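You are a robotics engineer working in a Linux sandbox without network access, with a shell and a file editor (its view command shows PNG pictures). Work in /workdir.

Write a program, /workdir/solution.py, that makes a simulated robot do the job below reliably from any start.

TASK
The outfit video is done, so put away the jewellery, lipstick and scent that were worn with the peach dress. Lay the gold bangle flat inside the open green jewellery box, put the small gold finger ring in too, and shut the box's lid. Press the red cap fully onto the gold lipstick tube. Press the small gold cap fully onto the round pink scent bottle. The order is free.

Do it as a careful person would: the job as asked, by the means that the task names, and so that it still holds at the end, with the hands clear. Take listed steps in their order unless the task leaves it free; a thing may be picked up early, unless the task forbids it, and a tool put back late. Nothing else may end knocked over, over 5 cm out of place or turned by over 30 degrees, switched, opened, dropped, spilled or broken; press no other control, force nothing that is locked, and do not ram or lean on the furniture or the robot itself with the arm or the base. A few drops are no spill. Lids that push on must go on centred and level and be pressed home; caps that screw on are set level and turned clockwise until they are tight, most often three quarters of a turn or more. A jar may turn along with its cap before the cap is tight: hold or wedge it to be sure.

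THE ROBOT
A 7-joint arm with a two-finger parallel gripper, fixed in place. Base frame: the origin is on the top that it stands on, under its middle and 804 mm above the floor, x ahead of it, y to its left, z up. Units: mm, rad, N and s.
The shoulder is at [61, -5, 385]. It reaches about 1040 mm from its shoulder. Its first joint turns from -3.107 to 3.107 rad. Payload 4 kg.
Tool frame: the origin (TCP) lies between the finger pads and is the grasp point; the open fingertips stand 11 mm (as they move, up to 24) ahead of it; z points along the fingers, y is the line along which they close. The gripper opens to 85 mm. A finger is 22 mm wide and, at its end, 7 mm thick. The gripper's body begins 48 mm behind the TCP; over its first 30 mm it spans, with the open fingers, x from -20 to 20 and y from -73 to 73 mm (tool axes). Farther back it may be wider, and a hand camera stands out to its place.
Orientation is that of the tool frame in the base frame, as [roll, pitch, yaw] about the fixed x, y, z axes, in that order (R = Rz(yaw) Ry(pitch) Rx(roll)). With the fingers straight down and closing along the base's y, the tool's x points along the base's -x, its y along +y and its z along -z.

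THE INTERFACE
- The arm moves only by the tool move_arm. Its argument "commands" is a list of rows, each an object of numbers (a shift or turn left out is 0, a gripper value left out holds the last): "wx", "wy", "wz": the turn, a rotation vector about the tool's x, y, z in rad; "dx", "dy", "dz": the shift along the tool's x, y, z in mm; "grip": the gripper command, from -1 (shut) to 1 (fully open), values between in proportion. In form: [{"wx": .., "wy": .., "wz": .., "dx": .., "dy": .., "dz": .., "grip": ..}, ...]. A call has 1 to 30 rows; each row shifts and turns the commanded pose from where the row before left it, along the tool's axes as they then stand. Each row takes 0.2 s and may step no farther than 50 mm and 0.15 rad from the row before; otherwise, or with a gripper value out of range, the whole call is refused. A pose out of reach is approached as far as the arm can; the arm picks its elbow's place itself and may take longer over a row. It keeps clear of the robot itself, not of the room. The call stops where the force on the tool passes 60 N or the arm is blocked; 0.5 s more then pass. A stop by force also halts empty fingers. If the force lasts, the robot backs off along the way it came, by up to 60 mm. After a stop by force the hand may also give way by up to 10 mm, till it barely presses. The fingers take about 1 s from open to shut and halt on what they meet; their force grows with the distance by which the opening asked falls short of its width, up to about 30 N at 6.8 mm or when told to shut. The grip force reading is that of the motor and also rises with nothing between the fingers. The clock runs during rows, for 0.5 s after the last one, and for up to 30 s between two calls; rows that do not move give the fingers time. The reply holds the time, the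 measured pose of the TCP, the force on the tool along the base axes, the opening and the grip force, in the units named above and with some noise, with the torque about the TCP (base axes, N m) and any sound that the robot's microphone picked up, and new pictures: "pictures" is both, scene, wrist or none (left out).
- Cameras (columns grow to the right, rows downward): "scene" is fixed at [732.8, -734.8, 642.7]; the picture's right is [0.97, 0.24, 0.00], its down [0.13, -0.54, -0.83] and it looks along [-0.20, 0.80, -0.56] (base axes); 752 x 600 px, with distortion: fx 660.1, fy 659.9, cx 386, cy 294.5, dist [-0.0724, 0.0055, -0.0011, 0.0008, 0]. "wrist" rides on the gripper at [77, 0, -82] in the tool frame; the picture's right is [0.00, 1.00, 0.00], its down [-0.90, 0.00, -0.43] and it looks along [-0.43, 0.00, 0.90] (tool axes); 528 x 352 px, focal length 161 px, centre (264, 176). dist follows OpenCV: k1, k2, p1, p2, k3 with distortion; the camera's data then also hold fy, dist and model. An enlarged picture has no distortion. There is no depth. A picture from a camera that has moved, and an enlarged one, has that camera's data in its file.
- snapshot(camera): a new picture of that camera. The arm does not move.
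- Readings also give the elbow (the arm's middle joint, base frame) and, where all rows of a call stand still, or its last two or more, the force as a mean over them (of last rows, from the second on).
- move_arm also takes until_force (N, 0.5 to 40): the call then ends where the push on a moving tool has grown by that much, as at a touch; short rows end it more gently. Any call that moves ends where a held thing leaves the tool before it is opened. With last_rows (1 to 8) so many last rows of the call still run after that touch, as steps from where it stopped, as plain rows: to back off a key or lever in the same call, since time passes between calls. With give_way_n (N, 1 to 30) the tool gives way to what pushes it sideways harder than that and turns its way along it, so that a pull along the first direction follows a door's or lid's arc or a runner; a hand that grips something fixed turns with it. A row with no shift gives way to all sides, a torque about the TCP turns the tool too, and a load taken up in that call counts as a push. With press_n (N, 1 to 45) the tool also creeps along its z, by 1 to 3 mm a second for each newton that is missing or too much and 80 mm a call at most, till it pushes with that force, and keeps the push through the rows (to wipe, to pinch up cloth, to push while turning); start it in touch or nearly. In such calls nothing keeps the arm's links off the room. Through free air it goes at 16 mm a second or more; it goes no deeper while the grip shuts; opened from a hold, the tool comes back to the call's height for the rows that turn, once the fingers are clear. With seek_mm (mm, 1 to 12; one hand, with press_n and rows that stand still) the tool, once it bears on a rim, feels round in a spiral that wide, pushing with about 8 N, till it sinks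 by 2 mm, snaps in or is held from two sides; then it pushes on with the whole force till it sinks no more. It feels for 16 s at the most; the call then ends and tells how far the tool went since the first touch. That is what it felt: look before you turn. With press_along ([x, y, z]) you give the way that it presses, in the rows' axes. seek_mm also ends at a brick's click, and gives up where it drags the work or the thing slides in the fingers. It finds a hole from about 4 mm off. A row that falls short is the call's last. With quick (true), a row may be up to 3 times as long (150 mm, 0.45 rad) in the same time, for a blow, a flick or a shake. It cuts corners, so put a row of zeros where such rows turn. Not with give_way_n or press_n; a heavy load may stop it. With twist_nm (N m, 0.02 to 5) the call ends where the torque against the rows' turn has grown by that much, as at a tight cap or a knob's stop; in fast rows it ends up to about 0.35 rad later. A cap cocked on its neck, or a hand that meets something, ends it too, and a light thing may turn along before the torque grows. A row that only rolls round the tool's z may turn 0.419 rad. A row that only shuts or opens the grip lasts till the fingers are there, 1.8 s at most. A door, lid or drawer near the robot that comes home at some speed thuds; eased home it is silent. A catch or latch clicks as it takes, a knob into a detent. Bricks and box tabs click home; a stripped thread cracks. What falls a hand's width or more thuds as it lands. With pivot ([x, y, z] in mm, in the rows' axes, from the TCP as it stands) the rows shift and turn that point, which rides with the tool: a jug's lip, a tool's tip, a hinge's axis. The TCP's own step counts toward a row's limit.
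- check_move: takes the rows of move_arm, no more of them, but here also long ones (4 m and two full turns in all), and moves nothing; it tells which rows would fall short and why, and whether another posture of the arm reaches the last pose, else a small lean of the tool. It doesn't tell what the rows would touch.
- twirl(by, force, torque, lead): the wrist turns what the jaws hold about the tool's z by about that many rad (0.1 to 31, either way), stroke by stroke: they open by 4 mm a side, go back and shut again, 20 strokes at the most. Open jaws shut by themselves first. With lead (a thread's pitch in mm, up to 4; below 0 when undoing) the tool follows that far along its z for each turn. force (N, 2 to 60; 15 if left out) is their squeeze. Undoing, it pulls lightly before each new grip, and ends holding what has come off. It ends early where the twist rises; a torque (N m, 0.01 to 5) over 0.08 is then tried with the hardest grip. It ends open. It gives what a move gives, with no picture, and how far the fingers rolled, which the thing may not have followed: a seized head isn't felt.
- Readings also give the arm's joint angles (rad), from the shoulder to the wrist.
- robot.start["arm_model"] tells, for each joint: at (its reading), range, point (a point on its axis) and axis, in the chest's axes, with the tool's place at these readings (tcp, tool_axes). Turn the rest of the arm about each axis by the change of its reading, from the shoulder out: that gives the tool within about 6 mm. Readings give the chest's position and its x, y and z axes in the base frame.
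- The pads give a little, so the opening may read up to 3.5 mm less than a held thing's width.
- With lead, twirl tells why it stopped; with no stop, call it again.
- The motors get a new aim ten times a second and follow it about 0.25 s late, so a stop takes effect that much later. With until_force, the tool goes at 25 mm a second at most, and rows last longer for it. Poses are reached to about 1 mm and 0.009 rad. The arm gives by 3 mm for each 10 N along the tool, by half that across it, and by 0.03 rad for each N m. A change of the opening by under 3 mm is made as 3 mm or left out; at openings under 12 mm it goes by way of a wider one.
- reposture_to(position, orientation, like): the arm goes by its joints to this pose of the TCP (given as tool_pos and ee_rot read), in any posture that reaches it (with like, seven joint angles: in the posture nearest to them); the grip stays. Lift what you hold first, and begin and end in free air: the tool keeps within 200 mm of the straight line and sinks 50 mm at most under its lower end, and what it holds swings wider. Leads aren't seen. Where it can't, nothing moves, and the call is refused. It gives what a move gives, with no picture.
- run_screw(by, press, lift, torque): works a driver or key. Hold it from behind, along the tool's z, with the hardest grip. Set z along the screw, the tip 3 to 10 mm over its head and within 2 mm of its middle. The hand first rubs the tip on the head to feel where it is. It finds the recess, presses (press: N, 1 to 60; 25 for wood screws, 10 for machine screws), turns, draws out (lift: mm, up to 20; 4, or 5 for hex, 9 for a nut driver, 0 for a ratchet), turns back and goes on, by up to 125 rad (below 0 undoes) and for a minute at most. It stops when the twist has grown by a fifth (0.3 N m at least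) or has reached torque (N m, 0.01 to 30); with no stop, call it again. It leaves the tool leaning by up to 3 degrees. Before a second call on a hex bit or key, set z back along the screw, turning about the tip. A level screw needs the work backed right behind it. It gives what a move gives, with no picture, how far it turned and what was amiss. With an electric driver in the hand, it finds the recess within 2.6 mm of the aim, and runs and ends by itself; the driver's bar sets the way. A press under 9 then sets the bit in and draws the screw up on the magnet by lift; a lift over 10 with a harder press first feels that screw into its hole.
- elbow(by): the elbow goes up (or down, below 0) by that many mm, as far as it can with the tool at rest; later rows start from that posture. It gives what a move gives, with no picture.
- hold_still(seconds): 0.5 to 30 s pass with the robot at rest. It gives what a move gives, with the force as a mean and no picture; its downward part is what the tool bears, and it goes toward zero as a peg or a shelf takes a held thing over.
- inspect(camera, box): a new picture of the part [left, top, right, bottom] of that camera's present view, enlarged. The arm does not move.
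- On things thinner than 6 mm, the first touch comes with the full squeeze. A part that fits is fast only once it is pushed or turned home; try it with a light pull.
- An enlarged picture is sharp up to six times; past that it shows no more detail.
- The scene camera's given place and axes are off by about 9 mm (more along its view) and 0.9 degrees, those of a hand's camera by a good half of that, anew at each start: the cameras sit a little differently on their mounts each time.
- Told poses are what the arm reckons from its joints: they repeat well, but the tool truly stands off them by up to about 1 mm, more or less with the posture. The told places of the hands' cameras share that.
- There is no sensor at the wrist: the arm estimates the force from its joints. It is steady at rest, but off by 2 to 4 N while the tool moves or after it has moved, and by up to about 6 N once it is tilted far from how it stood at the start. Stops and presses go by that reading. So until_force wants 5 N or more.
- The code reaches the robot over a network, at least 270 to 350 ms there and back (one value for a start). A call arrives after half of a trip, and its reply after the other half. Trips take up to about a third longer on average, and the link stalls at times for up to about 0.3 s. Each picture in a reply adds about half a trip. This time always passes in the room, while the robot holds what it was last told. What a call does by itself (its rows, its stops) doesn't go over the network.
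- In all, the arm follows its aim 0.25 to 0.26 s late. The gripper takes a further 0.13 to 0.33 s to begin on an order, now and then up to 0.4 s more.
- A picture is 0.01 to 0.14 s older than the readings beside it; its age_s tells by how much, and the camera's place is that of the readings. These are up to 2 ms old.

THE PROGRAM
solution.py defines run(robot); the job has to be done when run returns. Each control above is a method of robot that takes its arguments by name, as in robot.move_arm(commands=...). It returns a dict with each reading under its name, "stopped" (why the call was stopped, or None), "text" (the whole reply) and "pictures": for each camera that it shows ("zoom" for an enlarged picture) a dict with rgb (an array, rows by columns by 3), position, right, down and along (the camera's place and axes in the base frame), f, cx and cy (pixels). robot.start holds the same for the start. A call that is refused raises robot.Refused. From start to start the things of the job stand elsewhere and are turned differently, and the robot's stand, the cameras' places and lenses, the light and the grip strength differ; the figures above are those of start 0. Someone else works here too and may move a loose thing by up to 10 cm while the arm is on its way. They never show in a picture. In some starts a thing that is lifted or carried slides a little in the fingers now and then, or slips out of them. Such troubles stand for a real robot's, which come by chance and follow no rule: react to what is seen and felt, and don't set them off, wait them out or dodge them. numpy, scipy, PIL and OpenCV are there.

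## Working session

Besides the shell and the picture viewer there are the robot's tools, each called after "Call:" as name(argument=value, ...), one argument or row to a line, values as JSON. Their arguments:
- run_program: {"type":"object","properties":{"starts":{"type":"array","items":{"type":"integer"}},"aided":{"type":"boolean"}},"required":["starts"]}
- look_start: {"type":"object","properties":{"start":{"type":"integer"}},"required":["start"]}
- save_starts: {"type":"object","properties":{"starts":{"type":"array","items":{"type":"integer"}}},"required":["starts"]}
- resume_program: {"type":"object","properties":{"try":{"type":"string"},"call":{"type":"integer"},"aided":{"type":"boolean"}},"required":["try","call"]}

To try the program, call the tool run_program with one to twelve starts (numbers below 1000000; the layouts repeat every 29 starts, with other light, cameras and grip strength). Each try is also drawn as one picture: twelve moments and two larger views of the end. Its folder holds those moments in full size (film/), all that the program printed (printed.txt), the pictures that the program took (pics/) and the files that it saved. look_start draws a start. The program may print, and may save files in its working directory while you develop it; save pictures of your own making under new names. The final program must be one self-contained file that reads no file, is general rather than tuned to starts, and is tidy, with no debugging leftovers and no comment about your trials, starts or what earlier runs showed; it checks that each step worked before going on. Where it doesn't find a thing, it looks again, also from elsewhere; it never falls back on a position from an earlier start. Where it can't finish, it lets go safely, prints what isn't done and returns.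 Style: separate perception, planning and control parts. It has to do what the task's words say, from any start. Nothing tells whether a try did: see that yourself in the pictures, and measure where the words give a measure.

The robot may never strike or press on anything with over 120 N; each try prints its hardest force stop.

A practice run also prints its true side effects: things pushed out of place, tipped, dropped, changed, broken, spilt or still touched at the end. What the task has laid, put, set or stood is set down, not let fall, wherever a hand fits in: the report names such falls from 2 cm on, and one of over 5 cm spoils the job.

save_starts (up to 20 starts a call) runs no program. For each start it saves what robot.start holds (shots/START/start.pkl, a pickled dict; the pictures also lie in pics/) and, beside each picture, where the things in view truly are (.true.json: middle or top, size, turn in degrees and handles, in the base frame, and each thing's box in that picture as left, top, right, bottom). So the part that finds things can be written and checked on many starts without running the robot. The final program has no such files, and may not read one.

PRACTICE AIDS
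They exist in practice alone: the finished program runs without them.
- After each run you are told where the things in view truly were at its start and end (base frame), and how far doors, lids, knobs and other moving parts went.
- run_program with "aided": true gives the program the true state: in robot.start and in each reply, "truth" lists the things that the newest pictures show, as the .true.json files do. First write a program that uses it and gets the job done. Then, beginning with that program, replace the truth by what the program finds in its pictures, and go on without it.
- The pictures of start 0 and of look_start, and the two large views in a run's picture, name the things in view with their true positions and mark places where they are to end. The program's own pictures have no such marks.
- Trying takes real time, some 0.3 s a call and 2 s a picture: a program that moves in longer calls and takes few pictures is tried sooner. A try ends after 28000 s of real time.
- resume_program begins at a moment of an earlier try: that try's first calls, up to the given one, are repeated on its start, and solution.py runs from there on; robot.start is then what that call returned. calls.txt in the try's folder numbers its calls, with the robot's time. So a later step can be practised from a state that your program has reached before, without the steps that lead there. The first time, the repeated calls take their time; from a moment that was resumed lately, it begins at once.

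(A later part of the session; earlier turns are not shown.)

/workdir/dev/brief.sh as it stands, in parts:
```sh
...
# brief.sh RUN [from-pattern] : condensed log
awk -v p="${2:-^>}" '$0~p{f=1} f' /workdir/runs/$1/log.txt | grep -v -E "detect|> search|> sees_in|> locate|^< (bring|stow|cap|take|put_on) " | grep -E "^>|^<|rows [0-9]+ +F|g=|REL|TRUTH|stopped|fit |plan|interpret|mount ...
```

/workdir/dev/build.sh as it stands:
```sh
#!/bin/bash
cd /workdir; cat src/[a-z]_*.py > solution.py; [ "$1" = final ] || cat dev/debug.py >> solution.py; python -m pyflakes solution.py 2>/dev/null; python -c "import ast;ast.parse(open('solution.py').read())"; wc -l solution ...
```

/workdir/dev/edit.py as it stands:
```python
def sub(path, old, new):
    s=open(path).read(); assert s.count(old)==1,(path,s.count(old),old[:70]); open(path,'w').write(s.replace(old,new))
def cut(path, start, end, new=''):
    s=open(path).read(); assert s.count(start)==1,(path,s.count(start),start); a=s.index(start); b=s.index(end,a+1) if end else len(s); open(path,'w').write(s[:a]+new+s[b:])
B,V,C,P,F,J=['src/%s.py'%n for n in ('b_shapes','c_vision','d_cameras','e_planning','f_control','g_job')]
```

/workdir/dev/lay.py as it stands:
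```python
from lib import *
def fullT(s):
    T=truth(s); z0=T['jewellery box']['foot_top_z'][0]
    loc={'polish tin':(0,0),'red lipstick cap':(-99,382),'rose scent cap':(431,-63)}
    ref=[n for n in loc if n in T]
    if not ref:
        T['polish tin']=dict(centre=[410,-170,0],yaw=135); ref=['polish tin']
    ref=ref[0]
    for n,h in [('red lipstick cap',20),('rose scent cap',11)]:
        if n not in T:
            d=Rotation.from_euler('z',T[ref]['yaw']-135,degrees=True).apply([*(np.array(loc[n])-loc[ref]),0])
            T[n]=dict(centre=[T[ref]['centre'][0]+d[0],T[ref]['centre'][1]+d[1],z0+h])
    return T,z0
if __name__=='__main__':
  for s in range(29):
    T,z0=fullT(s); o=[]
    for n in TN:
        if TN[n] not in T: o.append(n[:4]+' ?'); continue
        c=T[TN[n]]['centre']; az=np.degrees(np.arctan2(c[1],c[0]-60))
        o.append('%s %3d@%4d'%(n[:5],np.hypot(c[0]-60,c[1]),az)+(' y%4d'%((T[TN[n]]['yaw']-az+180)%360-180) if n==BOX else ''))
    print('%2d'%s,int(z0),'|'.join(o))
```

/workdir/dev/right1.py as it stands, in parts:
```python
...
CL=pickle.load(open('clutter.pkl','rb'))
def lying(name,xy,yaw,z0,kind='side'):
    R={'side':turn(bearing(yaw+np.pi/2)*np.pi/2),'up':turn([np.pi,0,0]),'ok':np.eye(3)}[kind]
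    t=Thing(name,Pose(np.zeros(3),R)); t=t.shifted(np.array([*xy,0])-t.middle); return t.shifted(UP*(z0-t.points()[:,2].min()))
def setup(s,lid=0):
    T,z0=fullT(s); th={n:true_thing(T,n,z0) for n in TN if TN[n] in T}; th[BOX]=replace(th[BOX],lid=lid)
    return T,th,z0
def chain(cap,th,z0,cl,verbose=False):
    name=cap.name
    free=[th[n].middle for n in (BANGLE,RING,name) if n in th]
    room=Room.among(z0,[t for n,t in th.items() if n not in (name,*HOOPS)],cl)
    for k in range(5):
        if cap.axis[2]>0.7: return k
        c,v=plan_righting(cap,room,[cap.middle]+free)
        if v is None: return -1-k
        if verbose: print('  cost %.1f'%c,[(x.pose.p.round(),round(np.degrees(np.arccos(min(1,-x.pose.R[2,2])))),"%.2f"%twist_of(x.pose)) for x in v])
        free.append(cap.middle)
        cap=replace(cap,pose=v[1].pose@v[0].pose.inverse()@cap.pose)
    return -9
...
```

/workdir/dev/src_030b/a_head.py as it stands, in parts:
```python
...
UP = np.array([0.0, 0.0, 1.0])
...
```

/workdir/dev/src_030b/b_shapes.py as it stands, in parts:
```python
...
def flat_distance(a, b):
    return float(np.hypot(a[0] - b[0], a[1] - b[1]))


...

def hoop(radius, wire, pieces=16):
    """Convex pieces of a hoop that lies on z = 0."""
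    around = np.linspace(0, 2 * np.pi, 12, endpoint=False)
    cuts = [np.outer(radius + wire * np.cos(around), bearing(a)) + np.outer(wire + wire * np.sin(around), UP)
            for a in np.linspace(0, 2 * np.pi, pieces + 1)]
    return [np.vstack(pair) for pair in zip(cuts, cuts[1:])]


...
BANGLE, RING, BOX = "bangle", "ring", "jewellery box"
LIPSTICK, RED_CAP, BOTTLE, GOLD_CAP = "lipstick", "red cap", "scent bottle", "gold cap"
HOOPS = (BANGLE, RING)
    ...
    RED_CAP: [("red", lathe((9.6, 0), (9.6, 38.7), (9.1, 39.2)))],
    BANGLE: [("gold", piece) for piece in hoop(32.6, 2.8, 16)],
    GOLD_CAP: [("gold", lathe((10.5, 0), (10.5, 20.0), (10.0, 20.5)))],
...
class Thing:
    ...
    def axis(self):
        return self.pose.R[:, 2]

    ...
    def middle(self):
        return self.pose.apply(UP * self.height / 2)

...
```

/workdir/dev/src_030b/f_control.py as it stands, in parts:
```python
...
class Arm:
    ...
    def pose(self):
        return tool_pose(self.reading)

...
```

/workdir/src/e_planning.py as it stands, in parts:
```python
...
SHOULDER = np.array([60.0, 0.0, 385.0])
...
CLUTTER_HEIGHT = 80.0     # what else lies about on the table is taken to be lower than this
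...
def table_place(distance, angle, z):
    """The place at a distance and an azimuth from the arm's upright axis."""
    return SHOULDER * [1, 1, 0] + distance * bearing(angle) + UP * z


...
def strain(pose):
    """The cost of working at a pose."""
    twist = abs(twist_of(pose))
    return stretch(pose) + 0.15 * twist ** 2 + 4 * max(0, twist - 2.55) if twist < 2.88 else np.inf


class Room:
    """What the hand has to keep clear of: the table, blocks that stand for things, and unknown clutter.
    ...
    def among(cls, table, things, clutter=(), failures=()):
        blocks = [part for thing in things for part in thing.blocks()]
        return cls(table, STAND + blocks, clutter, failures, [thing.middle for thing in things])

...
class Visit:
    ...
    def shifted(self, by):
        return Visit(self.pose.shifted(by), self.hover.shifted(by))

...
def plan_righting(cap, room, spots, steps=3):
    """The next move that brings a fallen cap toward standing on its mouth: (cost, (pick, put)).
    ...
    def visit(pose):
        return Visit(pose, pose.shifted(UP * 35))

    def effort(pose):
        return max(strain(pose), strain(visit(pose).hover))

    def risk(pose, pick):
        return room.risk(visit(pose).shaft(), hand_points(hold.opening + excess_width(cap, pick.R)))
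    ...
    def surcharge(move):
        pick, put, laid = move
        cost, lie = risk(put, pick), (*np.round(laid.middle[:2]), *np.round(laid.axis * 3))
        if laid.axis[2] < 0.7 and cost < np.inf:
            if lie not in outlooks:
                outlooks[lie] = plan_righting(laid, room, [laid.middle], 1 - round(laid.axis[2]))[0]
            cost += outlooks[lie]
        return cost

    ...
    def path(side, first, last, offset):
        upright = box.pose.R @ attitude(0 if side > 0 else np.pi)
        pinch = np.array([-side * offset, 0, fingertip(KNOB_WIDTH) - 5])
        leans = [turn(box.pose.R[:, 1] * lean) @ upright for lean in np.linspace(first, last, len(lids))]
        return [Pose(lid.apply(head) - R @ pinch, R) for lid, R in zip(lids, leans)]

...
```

```bash
cd /workdir; f(){ sed -e 's/q \[[^]]*\]//; s/; the commanded.*//; s/  */ /g; s/rot \[0. 0. 0.\]//' | cut -c1-170; }; awk '/> cap gold/{f=1} f' runs/042_start189/log.txt | grep -v -E "watch|detect" | f | sed -n 22,75p
```

```text
 #262 t 484.7 rows 1 g=-0.13 [442.5, -23.2, 151.5] [-3.138, 0.259, -0.262] f [-0.2, 0.7, 0.0] w 37.2 
> measure gold cap #262 cpu 86
 #264 t 488.4 rows 11 [304.2, -40.8, 119.0] [3.142, 0.262, -0.791] f [0.1, 0.4, -0.8] w 37.2 
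 #266 t 491.1 rows 7 [255.8, -90.7, 119.3] [-3.138, 0.264, -0.781] f [0.7, 1.9, -0.5] w 37.2 
 #267 fit gold cap 2 sup 1.00 [290.75 -79.32 1.24] moved [ 0.12 -0.42 1.52]  ERR [0.75 0.68 0.49] tilt 0
 #268 t 493.5 rows 5 [293.6, -83.0, 67.0] [3.138, 0.262, -0.786] f [0.2, 0.5, -0.9] w 37.2 
> sees_in_place #269 cpu 87
 #270 fit gold cap 1 sup 0.95 [290.55 -79.09 1.33] moved [-0.2 0.23 0.09]  ERR [0.55 0.91 0.58] tilt 0
 #271 t 496.8 rows 7 F [295.3, -83.0, 33.0] [3.14, 0.258, -0.787] f [-0.5, 1.5, 0.3] w 37.2 
 #272 t 498.4 rows 1 g=-1.00 [295.4, -83.2, 32.7] [3.14, 0.258, -0.787] f [-0.6, 1.4, -0.3] w 21.1 
 #274 fit gold cap 1 sup 0.61 [ 2.6 0.24 32.28] moved [ 0. -1.44 0. ]  INHAND
 #274 fit gold cap 1 sup 1.00 [ 3.86 0.35 30.15] moved [ 1.44 0.08 -2.18] rot [-0.18 -1.06 0.05] INHAND
 #275 REL gold cap [-1.14 -0.19 22.16] believed [-0.03 0.26 22.37] tilt 1 
 #275 t 500.6 rows 2 [293.7, -83.0, 68.1] [3.142, 0.263, -0.787] f [-0.3, 0.7, -1.8] w 21.1 
 #277 REL gold cap [ 14.94 107.37 105.42] believed [-0.03 0.26 22.37] tilt 161 SLID
 #277 t 503.5 rows 11 [353.8, -15.1, 120.1] [3.136, 0.263, -0.41] f [-0.6, -1.4, -1.2] w 0.0 stopped in row 7: the held thing left the tool
< bring SETBACK the arm stopped in row 7: the held thing left the tool
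< put_on SETBACK the arm stopped in row 7: the held thing left the tool
< cap SETBACK the arm stopped in row 7: the held thing left the tool
> withdraw #277 cpu 87
> cap gold cap #277 cpu 87
> seated gold cap #277 cpu 87
> put_on gold cap #277 cpu 87
> stand_up gold cap #277 cpu 87
> locate gold cap #277 cpu 87
> search gold cap #277 cpu 87
 #278 TRUTH rose scent cap [299.0, -109.0, 15.0] (#277) -> [300.0, -95.0, 11.0] tilt 180
 #279 t 506.9 rows 10 [375.1, -11.9, 252.2] [3.14, 0.175, -0.047] f [-0.5, 1.4, -2.6] w 0.0 
 #281 interpret (array([299.55, -94.77, 10.08]), 'axis', array([ 0., -0., -1.]), 'ERR [-0.45 0.23 -0.92] tilt 180')
 #283 t 511.5 rows 9 [300.4, -93.0, 124.8] [3.142, 0.351, -0.377] f [1.7, 0.6, -1.6] w 0.0 
 #286 t 515.8 rows 12 [315.4, -80.0, 123.4] [-3.141, 0.524, 0.67] f [0.4, 0.6, -1.8] w 0.0 
 #287 interpret (array([300.21, -93.85, 10.58]), 'axis', array([ 0., -0., -1.]), 'ERR [ 0.21 1.15 -0.42] tilt 180')
 plan plan_righting [315.51 -89.75 23.46] twist -2.84 tilt 57 span 542 cost 28.07
 plan plan_righting [466.35 -87.96 26.05] twist -2.79 tilt 33 span 272 cost 28.07
> take #287 cpu 91
 #288 t 521.4 rows 1 g=-0.13 [315.6, -80.0, 123.4] [3.14, 0.524, 0.669] f [0.4, 0.6, -1.8] w 36.7 
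> measure gold cap #288 cpu 91
 #290 t 528.8 rows 30 [374.2, -75.3, 114.3] [-3.136, -0.22, -2.007] f [1.0, -0.1, -1.8] w 36.7 
 #291 t 530.8 rows 6 [384.8, -74.5, 112.7] [-3.14, -0.353, -2.466] f [-0.4, 0.4, -1.2] w 36.7 
 #293 t 533.3 rows 6 [340.5, -18.8, 112.6] [-3.14, -0.344, -2.466] f [-0.1, -1.6, -0.6] w 36.7 
 #294 fit gold cap 2 sup 0.99 [301.17 -94.86 22.6 ] moved [0.06 0.44 1.77]  ERR [1.17 0.14 1.35] tilt 180
 #295 t 537.1 rows 12 [316.7, -90.5, 60.5] [3.133, -1.0, -2.869] f [-1.6, 0.0, -2.2] w 36.7 
> sees_in_place #296 cpu 92
 #297 fit gold cap 1 sup 0.98 [301.08 -94.99 22.52] moved [-0.09 -0.13 -0.09]  ERR [1.08 0.01 1.27] tilt 180
 #298 t 540.6 rows 8 F [316.6, -90.4, 24.8] [-3.136, -0.995, -2.89] f [-0.7, -0.4, -2.6] w 36.7 
 #299 t 542.3 rows 1 g=-1.00 [316.1, -90.4, 24.5] [-3.14, -0.991, -2.886] f [-1.1, -0.7, -2.8] w 20.9 
 #301 fit gold cap 1 sup 1.00 [ 7.12 0.26 14.33] moved [0. 0.7 0. ]  INHAND
 #301 fit gold cap 1 sup 0.82 [ 5.11 -0.78 15.4 ] moved [-1.8 -0.97 1.36] rot [-0.21 2.01 -0.3 ] INHAND
 #302 REL gold cap [-8.71 0.31 52.59] believed [-1.45 0.26 19.96] tilt 87 
 #302 t 544.5 rows 2 [316.9, -90.9, 61.1] [-3.138, -0.991, -2.878] f [-0.4, -0.1, -3.6] w 19.6 
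< stand_up SETBACK there is no clear way for the hand
< put_on SETBACK there is no clear way for the hand
< cap SETBACK there is no clear way for the hand
> withdraw #302 cpu 93
```

```bash
cd /workdir; f(){ sed -e 's/q \[[^]]*\]//; s/; the commanded.*//; s/  */ /g; s/rot \[0. 0. 0.\]//; s/rows 1 //' | cut -c1-120; }; awk '/#201 fit/{f=1} /#252 /{f=0} f' runs/042_start156/log.txt | grep -v -E "watch|detect" | f; echo ...; awk '/#395 fit/{f=1} /< press/{if(f) exit} f' runs/042_start156/log.txt | f
```

```text
 #201 fit red cap 1 sup 0.98 [ 3.25 -0.06 36.03] moved [-0.98 0.07 -3.17] rot [ 0.07 0.8 -0.03] INHAND
 #202 t 365.2 rows 4 [372.2, 349.9, 103.7] [-3.14, 0.176, 0.515] f [-1.0, 0.7, -0.7] w 18.8 
 #203 fit red cap 1 sup 0.84 [ 3.16 -0.07 36.19] moved [-0.1 0. 0.15] rot [ 0.04 0.02 -0.02] INHAND
 #204 t 366.9 [372.3, 348.7, 82.8] [-3.14, 0.178, 0.515] f [-2.0, 1.7, -0.7] w 18.8 
 #205 t 367.9 [370.7, 348.3, 81.3] [-3.14, 0.18, 0.515] f [-1.6, 2.2, -1.0] w 18.8 
 #206 t 369.0 [370.9, 349.4, 82.2] [-3.14, 0.178, 0.515] f [-1.4, 2.1, -1.2] w 18.8 
 #207 t 370.1 [370.9, 349.3, 82.1] [-3.14, 0.178, 0.515] f [-1.3, 2.0, -1.2] w 18.8 
 #208 t 371.3 [372.0, 348.3, 82.0] [-3.138, 0.166, 0.515] f [-1.3, 1.9, -1.5] w 18.8 
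> press #208 cpu 42
 #209 t 372.4 [370.7, 349.6, 81.3] [-3.14, 0.18, 0.515] f [-1.4, 1.0, -0.6] w 18.8 
 #210 t 373.6 [370.9, 347.8, 79.0] [-3.14, 0.18, 0.515] f [-1.1, 0.7, -0.5] w 18.8 
 #211 t 374.6 [371.9, 349.9, 77.8] [-3.14, 0.18, 0.515] f [-0.9, 0.2, 0.4] w 18.8 
 #212 t 375.6 [371.7, 349.2, 77.8] [-3.136, 0.166, 0.515] f [-1.5, 0.7, 0.8] w 18.8 
 #213 t 376.8 [371.3, 349.7, 77.5] [3.14, 0.173, 0.515] f [-0.4, 0.0, 4.9] w 18.8 
 #214 t 377.9 [371.5, 348.7, 77.4] [-3.136, 0.18, 0.515] f [-0.3, 1.2, 7.6] w 18.8 
< press rim
 #215 t 379.0 [371.0, 348.0, 80.5] [-3.138, 0.18, 0.515] f [-0.4, 0.9, -1.4] w 18.8 
 #216 t 380.1 [370.9, 348.4, 82.3] [-3.138, 0.18, 0.515] f [-0.5, 0.7, -1.2] w 18.8 
 #217 t 381.2 [371.7, 348.0, 82.3] [3.14, 0.173, 0.515] f [-0.4, 0.9, -0.7] w 18.8 
> press #217 cpu 42
 #218 t 382.2 [372.3, 348.5, 81.2] [3.14, 0.173, 0.515] f [-0.1, 1.2, -0.5] w 18.8 
 #219 t 383.3 [371.1, 348.0, 78.9] [-3.138, 0.18, 0.515] f [0.0, 1.1, -1.3] w 18.8 
 #220 t 384.4 [372.1, 348.7, 77.6] [-3.138, 0.18, 0.515] f [0.0, 1.0, -0.8] w 18.8 
 #221 t 385.5 [371.6, 348.7, 77.5] [3.14, 0.173, 0.515] f [-0.3, 0.6, 2.5] w 18.8 
 #222 t 386.7 [371.8, 348.6, 77.4] [3.14, 0.173, 0.515] f [-0.7, 0.8, 4.7] w 18.8 
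 #223 t 387.8 [371.9, 348.5, 77.2] [-3.136, 0.18, 0.517] f [-0.7, 0.4, 6.8] w 18.8 
< press rim
 #224 t 388.9 [371.4, 347.1, 80.7] [-3.138, 0.178, 0.516] f [0.4, 1.1, -1.9] w 18.8 
 #225 t 389.9 [370.8, 348.3, 82.6] [-3.138, 0.18, 0.517] f [0.0, 0.9, -1.8] w 18.8 
 #226 t 391.1 [370.6, 349.5, 81.4] [3.14, 0.173, 0.506] f [0.5, 1.6, -1.4] w 18.8 
 #227 t 392.2 [370.4, 348.3, 82.6] [3.141, 0.171, 0.515] f [0.1, 2.0, -1.0] w 18.8 
> press #227 cpu 42
 #228 t 393.2 [369.9, 348.5, 81.5] [-3.136, 0.18, 0.515] f [-0.1, 2.0, -0.8] w 18.8 
 #229 t 394.4 [371.1, 348.1, 79.0] [-3.136, 0.18, 0.515] f [0.1, 2.1, -0.5] w 18.8 
 #230 t 395.5 [370.5, 349.5, 77.6] [3.14, 0.171, 0.515] f [0.6, 2.1, -0.4] w 18.8 
 #231 t 396.5 [371.3, 347.8, 77.5] [-3.136, 0.176, 0.515] f [0.8, 2.3, 0.9] w 18.8 
 #232 t 397.7 [370.8, 349.4, 77.5] [-3.138, 0.176, 0.515] f [0.6, 1.1, 4.3] w 18.8 
 #233 t 398.8 [370.1, 348.6, 77.2] [3.14, 0.176, 0.518] f [0.4, 1.7, 6.8] w 18.8 
< press rim
 #234 t 399.9 [369.6, 347.8, 80.8] [3.141, 0.18, 0.518] f [0.0, 1.8, -1.9] w 18.8 
 #235 t 401.0 [372.1, 350.0, 82.6] [-3.141, 0.178, 0.518] f [-0.2, 0.8, -1.7] w 18.8 
 #236 t 402.1 [371.6, 348.9, 81.5] [-3.14, 0.166, 0.51] f [-0.3, 1.7, -1.3] w 18.8 
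 #237 t 403.1 [371.6, 348.6, 82.7] [-3.142, 0.178, 0.518] f [-0.4, 2.0, -1.2] w 18.8 
 #238 t 404.2 [372.0, 350.6, 81.6] [-3.142, 0.178, 0.518] f [-0.3, 1.9, -0.3] w 18.8 
 #239 t 405.3 [372.2, 349.3, 82.6] [-3.142, 0.178, 0.51] f [-0.1, 2.5, -0.7] w 18.8 
> press #239 cpu 42
 #240 REL red cap [ 0.09 0.01 14.3 ] believed [-1.29 -0.12 17.44] tilt 2 SLID
 #240 t 406.4 [372.1, 349.1, 81.1] [-3.135, 0.173, 0.52] f [-0.7, 2.5, -1.1] w 18.8 
 #241 t 407.4 [372.2, 349.8, 79.6] [-3.141, 0.178, 0.51] f [-1.0, 1.7, -0.9] w 18.8 
 #242 t 408.5 [370.8, 348.6, 77.9] [3.141, 0.18, 0.518] f [-0.8, 1.8, 0.0] w 18.8 
 #243 t 409.6 [372.3, 349.5, 75.9] [-3.135, 0.173, 0.51] f [-0.7, 1.1, 0.4] w 18.8 
 #244 t 410.6 [372.3, 349.6, 75.7] [3.14, 0.18, 0.518] f [-0.9, 1.2, 2.2] w 18.8 
 #245 t 411.7 [372.3, 349.3, 75.7] [-3.14, 0.167, 0.518] f [-1.8, 1.2, 6.4] w 18.8 
< press rim
 #246 t 412.8 [372.1, 349.4, 81.2] [-3.14, 0.166, 0.518] f [-0.3, 1.2, -1.1] w 18.8 
 #247 t 413.9 [371.3, 349.5, 81.7] [-3.142, 0.18, 0.51] f [0.0, 1.1, -1.3] w 18.8 
 #248 t 415.1 [370.6, 349.1, 82.4] [-3.138, 0.178, 0.517] f [0.3, 0.7, -2.1] w 18.8 
 #249 t 416.1 [370.7, 350.8, 82.7] [-3.138, 0.178, 0.517] f [-0.2, 0.5, -1.8] w 18.8 
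 #250 t 417.2 [370.1, 349.7, 81.7] [3.14, 0.171, 0.517] f [-0.6, 1.2, -1.8] w 18.8 
 #251 t 418.2 [371.5, 349.4, 81.4] [-3.138, 0.178, 0.517] f [-1.4, 1.0, -2.2] w 18.8 
> press #251 cpu 42
...
 #395 fit red cap 1 sup 0.71 [-0.62 -0.19 37.32] moved [-0.3 0.04 0.44] rot [ 0.04 -0.2 -0.01] INHAND
 #396 t 602.8 [369.6, 349.6, 82.6] [3.136, 0.004, 1.826] f [-0.9, 1.5, -1.0] w 19.2 
> press #396 cpu 51
 #397 t 603.8 [370.0, 349.8, 81.4] [-3.138, 0.0, 1.826] f [-1.3, 1.7, -1.5] w 19.2 
 #398 t 604.9 [369.5, 349.7, 80.2] [3.136, 0.004, 1.826] f [-1.0, 1.8, -1.4] w 19.2 
 #399 t 606.0 [369.5, 349.4, 78.0] [3.136, 0.004, 1.826] f [-0.6, 1.5, -1.0] w 19.2 
 #400 t 607.1 [369.4, 349.2, 77.0] [3.14, 0.012, 1.826] f [-0.3, 1.7, -1.1] w 19.2 
 #401 t 608.2 [369.6, 350.1, 74.8] [3.136, 0.003, 1.825] f [-0.3, 1.5, -1.0] w 19.2 
 #402 t 609.3 [369.8, 349.7, 71.4] [3.136, 0.003, 1.825] f [-0.9, 2.2, -0.9] w 19.2 
 #403 t 610.4 [369.3, 350.1, 69.1] [3.136, 0.003, 1.825] f [-1.3, 1.6, -0.8] w 19.2 
 #404 t 611.5 [369.6, 349.3, 65.7] [-3.138, 0.009, 1.831] f [-0.9, 2.0, -0.3] w 19.2 
 #405 t 612.6 [369.8, 349.6, 64.9] [3.131, 0.002, 1.824] f [-0.9, 1.7, -0.3] w 19.2 
 #406 t 613.7 [369.6, 349.8, 63.3] [-3.14, 0.009, 1.824] f [-0.8, 1.6, 1.1] w 19.2 
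 #407 t 614.8 [369.7, 349.9, 63.1] [3.14, 0.0, 1.833] f [-1.2, 0.9, 4.4] w 19.2 
 #408 t 615.8 [369.2, 350.2, 63.1] [3.131, 0.011, 1.824] f [-0.7, 1.4, 6.0] w 19.2 
 #409 t 616.9 [370.1, 350.0, 62.1] [-3.141, 0.003, 1.826] f [-1.1, 0.0, 8.3] w 19.2 snap 
 #410 t 618.0 [369.8, 349.8, 62.1] [3.136, 0.002, 1.826] f [-0.5, 1.4, 9.6] w 19.2 
 #411 t 619.0 [369.8, 349.9, 62.0] [3.136, 0.002, 1.826] f [-1.1, 0.8, 13.7] w 19.2 
 #412 t 620.1 [369.8, 349.8, 62.1] [3.134, 0.0, 1.825] f [-0.1, 1.8, 7.6] w 19.2 
```

```bash
cd /workdir; cat dev/rims.py; python - <<'EOF'
import re,glob,collections
st=collections.defaultdict(list)
for d in sorted(glob.glob('runs/0[2-4][0-9]_start*')):
    if int(d[5:8])<23: continue
    try: L=open(d+'/log.txt').read().split('\n')
    except: continue
    n=0;name=None
    for l in L:
        if l.startswith('> put_on'): name=l.split()[2]; n=0
        if l.startswith('< press'):
            n+=1
            if 'rim' not in l or n==13: st[name].append((n,d[5:],l.split()[2]))
for k,v in st.items():
    print(k,sorted(collections.Counter(x[0] for x in v).items()),[x for x in v if x[0]>2 or x[2]!='home'])
EOF
```

```text
import re,sys,glob
import numpy as np
for d in sorted(sum([glob.glob(p) for p in sys.argv[1:]],[])):
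    L=open(d+'/log.txt').read().split('\n'); out=[]; cur=None; last=None
    for l in L:
        m=re.search(r'#(\d+) t \S+ rows \d+ \S* +F? ?\[([^\]]*)\] \[([^\]]*)\] f \[([^\]]*)\]',l)
        if m:
            row=[np.array(eval('['+m.group(k)+']')) for k in (2,3,4)]
            if cur is not None: cur.append(row)
            last=row
        if l.startswith('> put_on'): out.append(l[2:])
        if l.startswith('> press'): cur=[last]
        if l.startswith('< press'):
            z=np.array([r[0][2] for r in cur]); dz=-np.diff(z)
            k=min(len(cur)-1,2)
            stall=int(np.sum((dz[:8]<0.6)))
            out.append('   %s start %s at2 %s at3 %s stall %d pitch %.2f yaw %.2f  z %s'%(l[8:],cur[0][0][:2],cur[k][0][:2],cur[min(3,len(cur)-1)][0][:2],stall,cur[0][1][1],cur[0][1][2],(z[:8]-z[0]).round(1))); cur=None
    if any('rim' in o or re.search('stall [1-9]',o) for o in out): print(d); print('\n'.join(out))
red [(1, 67), (2, 5), (3, 4), (4, 2), (5, 2), (6, 1), (13, 1)] [(3, '024_start102', 'home'), (3, '024_start106', 'home'), (3, '025_start103', 'home'), (5, '025_start119', 'home'), (5, '028_start124', 'home'), (4, '030_start139', 'home'), (3, '030_start147', 'home'), (13, '042_start156', 'rim'), (6, '042_start157', 'home'), (4, '042_start193', 'home')]
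gold [(1, 79)] []
```

```bash
cd /workdir; cat > /tmp/e3.py <<'EOF'
import sys; sys.path.insert(0,'dev')
from edit import *
sub(P,'''        return max(strain(pose), strain(visit(pose).hover))

    def risk''','''        return max(strain(pose), strain(pose.shifted(UP * (CLUTTER_HEIGHT + 10))))

    def risk''')
EOF
python /tmp/e3.py; dev/build.sh; cd dev; export OMP_NUM_THREADS=1; (python right1.py 'range(0,29,2)' 1 > /tmp/r1.txt 2>&1 &  python right1.py 'range(1,29,2)' 2 > /tmp/r2.txt 2>&1; wait); cat /tmp/r1.txt /tmp/r2.txt | grep -E "X|fail" | cut -c1-200
```

```text
2185 solution.py
2 2 2 2 X-1(gol up d837 az29 gap 23) X-1(gol up d791 az29 gap 12) 2 3s
4 1 1 2 X-1(gol up d911 az-16 gap 30) X-1(gol side d968 az-23 gap 30) X-1(gol up d879 az-12 gap 30) 2s
6 2 1 2 X-1(gol up d971 az-24 gap 30) X-1(gol side d1024 az-19 gap 30) 2 3s
8 X-1(red side d922 az3 gap 28) 2 X-1(red side d1010 az2 gap 30) 3 2 2 9s
10 2 1 2 X-1(gol side d939 az-24 gap 30) X-1(gol up d793 az-15 gap 30) 2 5s
14 1 2 2 2 2 X-1(gol up d803 az-21 gap 30) 5s
16 2 2 1 2 X-1(gol up d751 az-27 gap 1) 2 5s
18 2 2 2 3 X-1(gol up d914 az-34 gap 28) 3 5s
22 1 3 2 2 X-1(gol up d837 az-31 gap 30) 1 4s
26 2 1 2 2 X-1(gol up d913 az-22 gap 2) X-1(gol side d990 az-23 gap 30) 3s
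fail 0.18888888888888888 90
1 2 1 2 2 2 X-1(gol up d844 az28 gap 1) 3s
5 1 2 2 X-1(gol side d796 az-20 gap 7) 2 2 3s
9 2 2 2 2 3 X-1(gol up d865 az-25 gap 5) 5s
13 1 1 2 2 3 X-1(gol up d859 az-23 gap 1) 4s
17 1 2 1 X-1(gol side d942 az-21 gap 30) 2 2 4s
27 2 1 1 2 1 X-1(gol side d976 az-19 gap 30) 2s
fail 0.07142857142857142 84
```

```bash
cd /workdir/dev; export OMP_NUM_THREADS=1; cat > right5.py <<'EOF'
from right1 import *
for s,d,az in eval(sys.argv[1]):
    T,th,z0=setup(s); xy=table_place(d,np.radians(az),0)[:2]
    room=Room.among(z0,[t for n,t in th.items() if n not in (GOLD_CAP,*HOOPS)],CL.get(s,()))
    print(s,{n[:6]:t.middle[:2].round().tolist() for n,t in th.items()})
    for p in [xy]+[th[n].middle[:2] for n in (BANGLE,RING,GOLD_CAP,RED_CAP)]:
        cap=lying(GOLD_CAP,p,0.3,z0,'up')
        print('  ',p.round(),'d%.0f'%flat_distance(p,SHOULDER),'up %.1f'%plan_righting(cap,room,[cap.middle],2)[0],'side',['%.1f'%plan_righting(lying(GOLD_CAP,p,y,z0,'side'),room,[cap.middle],1)[0] for y in np.arange(0,6.2,1.047)])
EOF
python right5.py '[(10,793,-15),(14,803,-21),(22,837,-31),(2,837,29),(4,879,-12)]'
```

```text
10 {'bangle': [746.0, -155.0], 'ring': [581.0, -110.0], 'jewell': [529.0, 14.0], 'lipsti': [307.0, 119.0], 'red ca': [382.0, 212.0], 'scent ': [895.0, -310.0], 'gold c': [912.0, -233.0]}
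   [ 826. -205.] d793 up inf side ['inf', 'inf', '3.7', '5.5', 'inf', 'inf']
   [ 746. -155.] d703 up inf side ['inf', 'inf', '4.5', '8.3', 'inf', 'inf']
   [ 581. -110.] d532 up inf side ['19.9', 'inf', 'inf', 'inf', '47.0', '18.7']
   [ 912. -233.] d883 up inf side ['inf', 'inf', 'inf', '11.1', 'inf', 'inf']
   [382. 212.] d386 up 39.2 side ['5.9', 'inf', 'inf', 'inf', 'inf', '5.0']
14 {'bangle': [800.0, -308.0], 'ring': [619.0, -317.0], 'jewell': [616.0, -91.0], 'lipsti': [150.0, 332.0], 'red ca': [240.0, 212.0], 'scent ': [659.0, -253.0], 'gold c': [771.0, -233.0]}
   [ 810. -288.] d803 up inf side ['inf', 'inf', '8.6', 'inf', 'inf', 'inf']
   [ 800. -308.] d802 up inf side ['inf', 'inf', '9.8', '13.9', 'inf', 'inf']
   [ 619. -317.] d643 up inf side ['inf', 'inf', 'inf', '19.0', '20.4', 'inf']
   [ 771. -233.] d748 up inf side ['inf', 'inf', 'inf', 'inf', 'inf', 'inf']
   [240. 212.] d278 up inf side ['5.8', 'inf', 'inf', 'inf', 'inf', '6.5']
22 {'bangle': [735.0, -199.0], 'ring': [438.0, -141.0], 'jewell': [511.0, -35.0], 'lipsti': [348.0, 14.0], 'red ca': [311.0, 142.0], 'scent ': [889.0, -484.0], 'gold c': [841.0, -303.0]}
   [ 777. -431.] d837 up inf side ['inf', 'inf', '4.7', '7.1', 'inf', 'inf']
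   [ 735. -199.] d704 up inf side ['inf', 'inf', '8.1', 'inf', '8.0', 'inf']
   [ 438. -141.] d403 up inf side ['inf', 'inf', 'inf', 'inf', '28.6', '9.5']
   [ 841. -303.] d838 up inf side ['inf', 'inf', '6.7', '6.7', 'inf', 'inf']
   [311. 142.] d288 up 56.0 side ['6.5', 'inf', 'inf', 'inf', 'inf', '8.1']
2 {'bangle': [572.0, 360.0], 'ring': [515.0, 241.0], 'jewell': [336.0, 370.0], 'lipsti': [158.0, 281.0], 'red ca': [120.0, 320.0], 'scent ': [727.0, 418.0], 'gold c': [809.0, 380.0]}
   [792. 406.] d837 up inf side ['inf', 'inf', 'inf', 'inf', 'inf', 'inf']
   [572. 360.] d626 up 24.9 side ['inf', 'inf', '6.3', 'inf', 'inf', 'inf']
   [515. 241.] d515 up 15.7 side ['inf', '4.6', 'inf', 'inf', '80.4', 'inf']
   [809. 380.] d840 up inf side ['inf', 'inf', 'inf', '20.9', '20.4', 'inf']
   [120. 320.] d326 up inf side ['inf', '19.7', '19.8', 'inf', 'inf', 'inf']
4 {'bangle': [805.0, -76.0], 'ring': [705.0, -19.0], 'jewell': [645.0, -100.0], 'lipsti': [297.0, 250.0], 'red ca': [346.0, 247.0], 'scent ': [873.0, -308.0], 'gold c': [876.0, -197.0]}
   [ 920. -183.] d879 up inf side ['inf', 'inf', 'inf', '9.3', 'inf', 'inf']
   [805. -76.] d749 up inf side ['inf', 'inf', '10.3', 'inf', '12.5', 'inf']
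   [705. -19.] d645 up inf side ['inf', 'inf', 'inf', 'inf', 'inf', 'inf']
   [ 876. -197.] d839 up inf side ['inf', 'inf', '8.5', '7.9', 'inf', 'inf']
   [346. 247.] d378 up 123.1 side ['5.7', 'inf', 'inf', 'inf', 'inf', '4.7']
```

```bash
cd /workdir; cat > /tmp/e4.py <<'EOF'
import sys; sys.path.insert(0,'dev')
from edit import *
sub(P,'''            cost += outlooks[lie]
''','''            cost += min(outlooks[lie], 40 if laid.axis[2] > cap.axis[2] + 0.5 else np.inf)    # any gain is worth having
''')
EOF
python /tmp/e4.py; dev/build.sh; cd dev; export OMP_NUM_THREADS=1; sed -i 's/free=\[th\[n\].middle for n in (BANGLE,RING,name) if n in th\]/free=[th[n].middle for n in {BANGLE,RING,RED_CAP,name} if n in th]/; s/if n not in (name,\*HOOPS)\],cl)/if n not in (name,RED_CAP,*HOOPS)],cl)/' right1.py; (python right1.py 'range(0,29,2)' 1 > /tmp/r1.txt 2>&1 &  python right1.py 'range(1,29,2)' 2 > /tmp/r2.txt 2>&1; wait); cat /tmp/r1.txt /tmp/r2.txt | grep -E "X|fail" | cut -c1-200
```

```text
2185 solution.py
2 2 2 2 X-1(gol up d837 az29 gap 23) X-1(gol up d791 az29 gap 12) 2 4s
4 1 1 2 3 X-1(gol side d968 az-23 gap 30) 3 4s
6 2 1 2 X-1(gol up d971 az-24 gap 30) X-1(gol side d1024 az-19 gap 30) 2 4s
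8 X-1(red side d922 az3 gap 28) 2 X-1(red side d1010 az2 gap 30) 3 2 2 10s
16 2 2 1 2 X-1(gol up d751 az-27 gap 1) 2 6s
18 2 2 2 2 X-1(gol up d914 az-34 gap 28) 3 5s
26 2 1 2 2 X-1(gol up d913 az-22 gap 2) X-1(gol side d990 az-23 gap 30) 3s
fail 0.12222222222222222 90
1 2 1 2 2 2 X-1(gol up d844 az28 gap 1) 4s
5 1 2 2 X-1(gol side d796 az-20 gap 7) 2 2 3s
9 2 2 2 2 2 X-1(gol up d865 az-25 gap 5) 5s
13 1 1 2 2 2 X-1(gol up d859 az-23 gap 1) 4s
17 1 2 1 X-1(gol side d942 az-21 gap 30) 2 2 5s
27 2 1 1 2 1 X-1(gol side d976 az-19 gap 30) 3s
fail 0.07142857142857142 84
```

```bash
cd /workdir; dev/build.sh final; awk 'length>120' solution.py; python -m pyflakes solution.py; sed -n 1,60p src/b_shapes.py; grep -n -i -E "start [0-9]|trial|run [0-9]|debug|earlier" solution.py
```

```text
2090 solution.py
# ======================================================================================
# Geometry, and the shapes of the things and of the hand
# ======================================================================================

def turn(vector):
    return Rotation.from_rotvec(vector).as_matrix()


def angle_between(a, b):
    """The size of the turn from one orientation to another."""
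    return Rotation.from_matrix(a.T @ b).magnitude()


def wrap(angle):
    return (angle + np.pi) % (2 * np.pi) - np.pi


def bearing(angle):
    return np.array([np.cos(angle), np.sin(angle), 0.0])


def flat_distance(a, b):
    return float(np.hypot(a[0] - b[0], a[1] - b[1]))


@dataclass(frozen=True)
class Pose:
    """A place and an orientation, whose columns are the axes."""
    p: np.ndarray
    R: np.ndarray

    def apply(self, points):
        return np.asarray(points) @ self.R.T + self.p

    def local(self, points):
        return (np.asarray(points) - self.p) @ self.R

    def shifted(self, by):
        return Pose(self.p + by, self.R)

    def inverse(self):
        return Pose(-self.R.T @ self.p, self.R.T)

    def __matmul__(self, other):
        return Pose(self.apply(other.p), self.R @ other.R)


ORIGIN = Pose(np.zeros(3), np.eye(3))


def level(place, yaw=0.0):
    return Pose(np.asarray(place, float), turn(UP * yaw))


def tool_pose(reading):
    return Pose(np.array(reading["tool_pos"], float), Rotation.from_euler("xyz", reading["ee_rot"]).as_matrix())


def lathe(*profile):
    """Points of a round solid about z, from its (radius, height) pairs."""
python3.13: No module named pyflakes
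```

```bash
cd /workdir; sed -i 's/^def hoop(radius, wire, pieces=16):/def hoop_pieces(radius, wire, pieces):/; s/for piece in hoop(/for piece in hoop_pieces(/' src/b_shapes.py; dev/build.sh final; cat > dev/lint.py <<'EOF'
import ast,re,builtins,symtable
s=open('/workdir/solution.py').read(); t=ast.parse(s)
names=[]
for n in t.body:
    if isinstance(n,(ast.FunctionDef,ast.ClassDef)):
        names.append(n.name)
        if isinstance(n,ast.ClassDef): names+=[m.name for m in n.body if isinstance(m,ast.FunctionDef) and not m.name.startswith('__')]
    elif isinstance(n,ast.Assign): names+=[x.id for g in n.targets for x in ast.walk(g) if isinstance(x,ast.Name)]
    elif isinstance(n,(ast.Import,ast.ImportFrom)): names+=[(a.asname or a.name) for a in n.names]
print('unused',[n for n in names if len(re.findall(r'\b%s\b'%n,s))<2])
def walk(tab):
    for c in tab.get_children():
        for y in c.get_symbols():
            if y.is_global() and y.get_name() not in names and not hasattr(builtins,y.get_name()): print('undefined',c.get_name(),y.get_name())
            if c.get_type()=='function' and y.is_local() and not y.is_referenced() and y.get_name() not in('_','self','cls') and not y.get_name().startswith('.'):
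                def used(k): return any((z.get_name()==y.get_name() and z.is_free()) for z in k.get_symbols()) or any(used(q) for q in k.get_children())
                if not any(used(k) for k in c.get_children()): print('unused local',c.get_name(),y.get_name())
        walk(c)
walk(symtable.symtable(s,'s','exec'))
print('long',[i+1 for i,l in enumerate(s.split('\n')) if len(l)>120])
EOF
python dev/lint.py | head -30; cp solution.py dev/final_a.py
```

```text
2090 solution.py
unused ['run']
unused local lathe circle
unused local block inward
unused local hoop_pieces radius
unused local hoop_pieces wire
unused local hoop_pieces around
unused local surface step
unused local hand_points edge
unused local paint size
unused local stencil band
unused local fit screens
unused local fit reach
unused local fit widths
unused local misfits points
unused local guesses_for lids
unused local fallen_guesses z
unused local fallen_guesses resting
unused local fallen_guesses heights
unused local shown_share hulls
unused local misses mount
unused local misses moved
unused local track distances
unused local track angles
unused local ways_across edge
unused local ways_across corners
unused local ways_across first
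unused local ways_across step
unused local plan_views tilts
unused local shaft way
unused local lambda hover
```

```bash
cd /workdir && cmp solution.py dev/final_a.py && echo same && python dev/lint.py | grep -v "unused local" | head -40; wc -l solution.py; python -c "import ast;ast.parse(open('solution.py').read())"; grep -n "truth\|open(\|imwrite\|DEBUG" solution.py
```

```text
same
unused ['run']
long []
2090 solution.py
```

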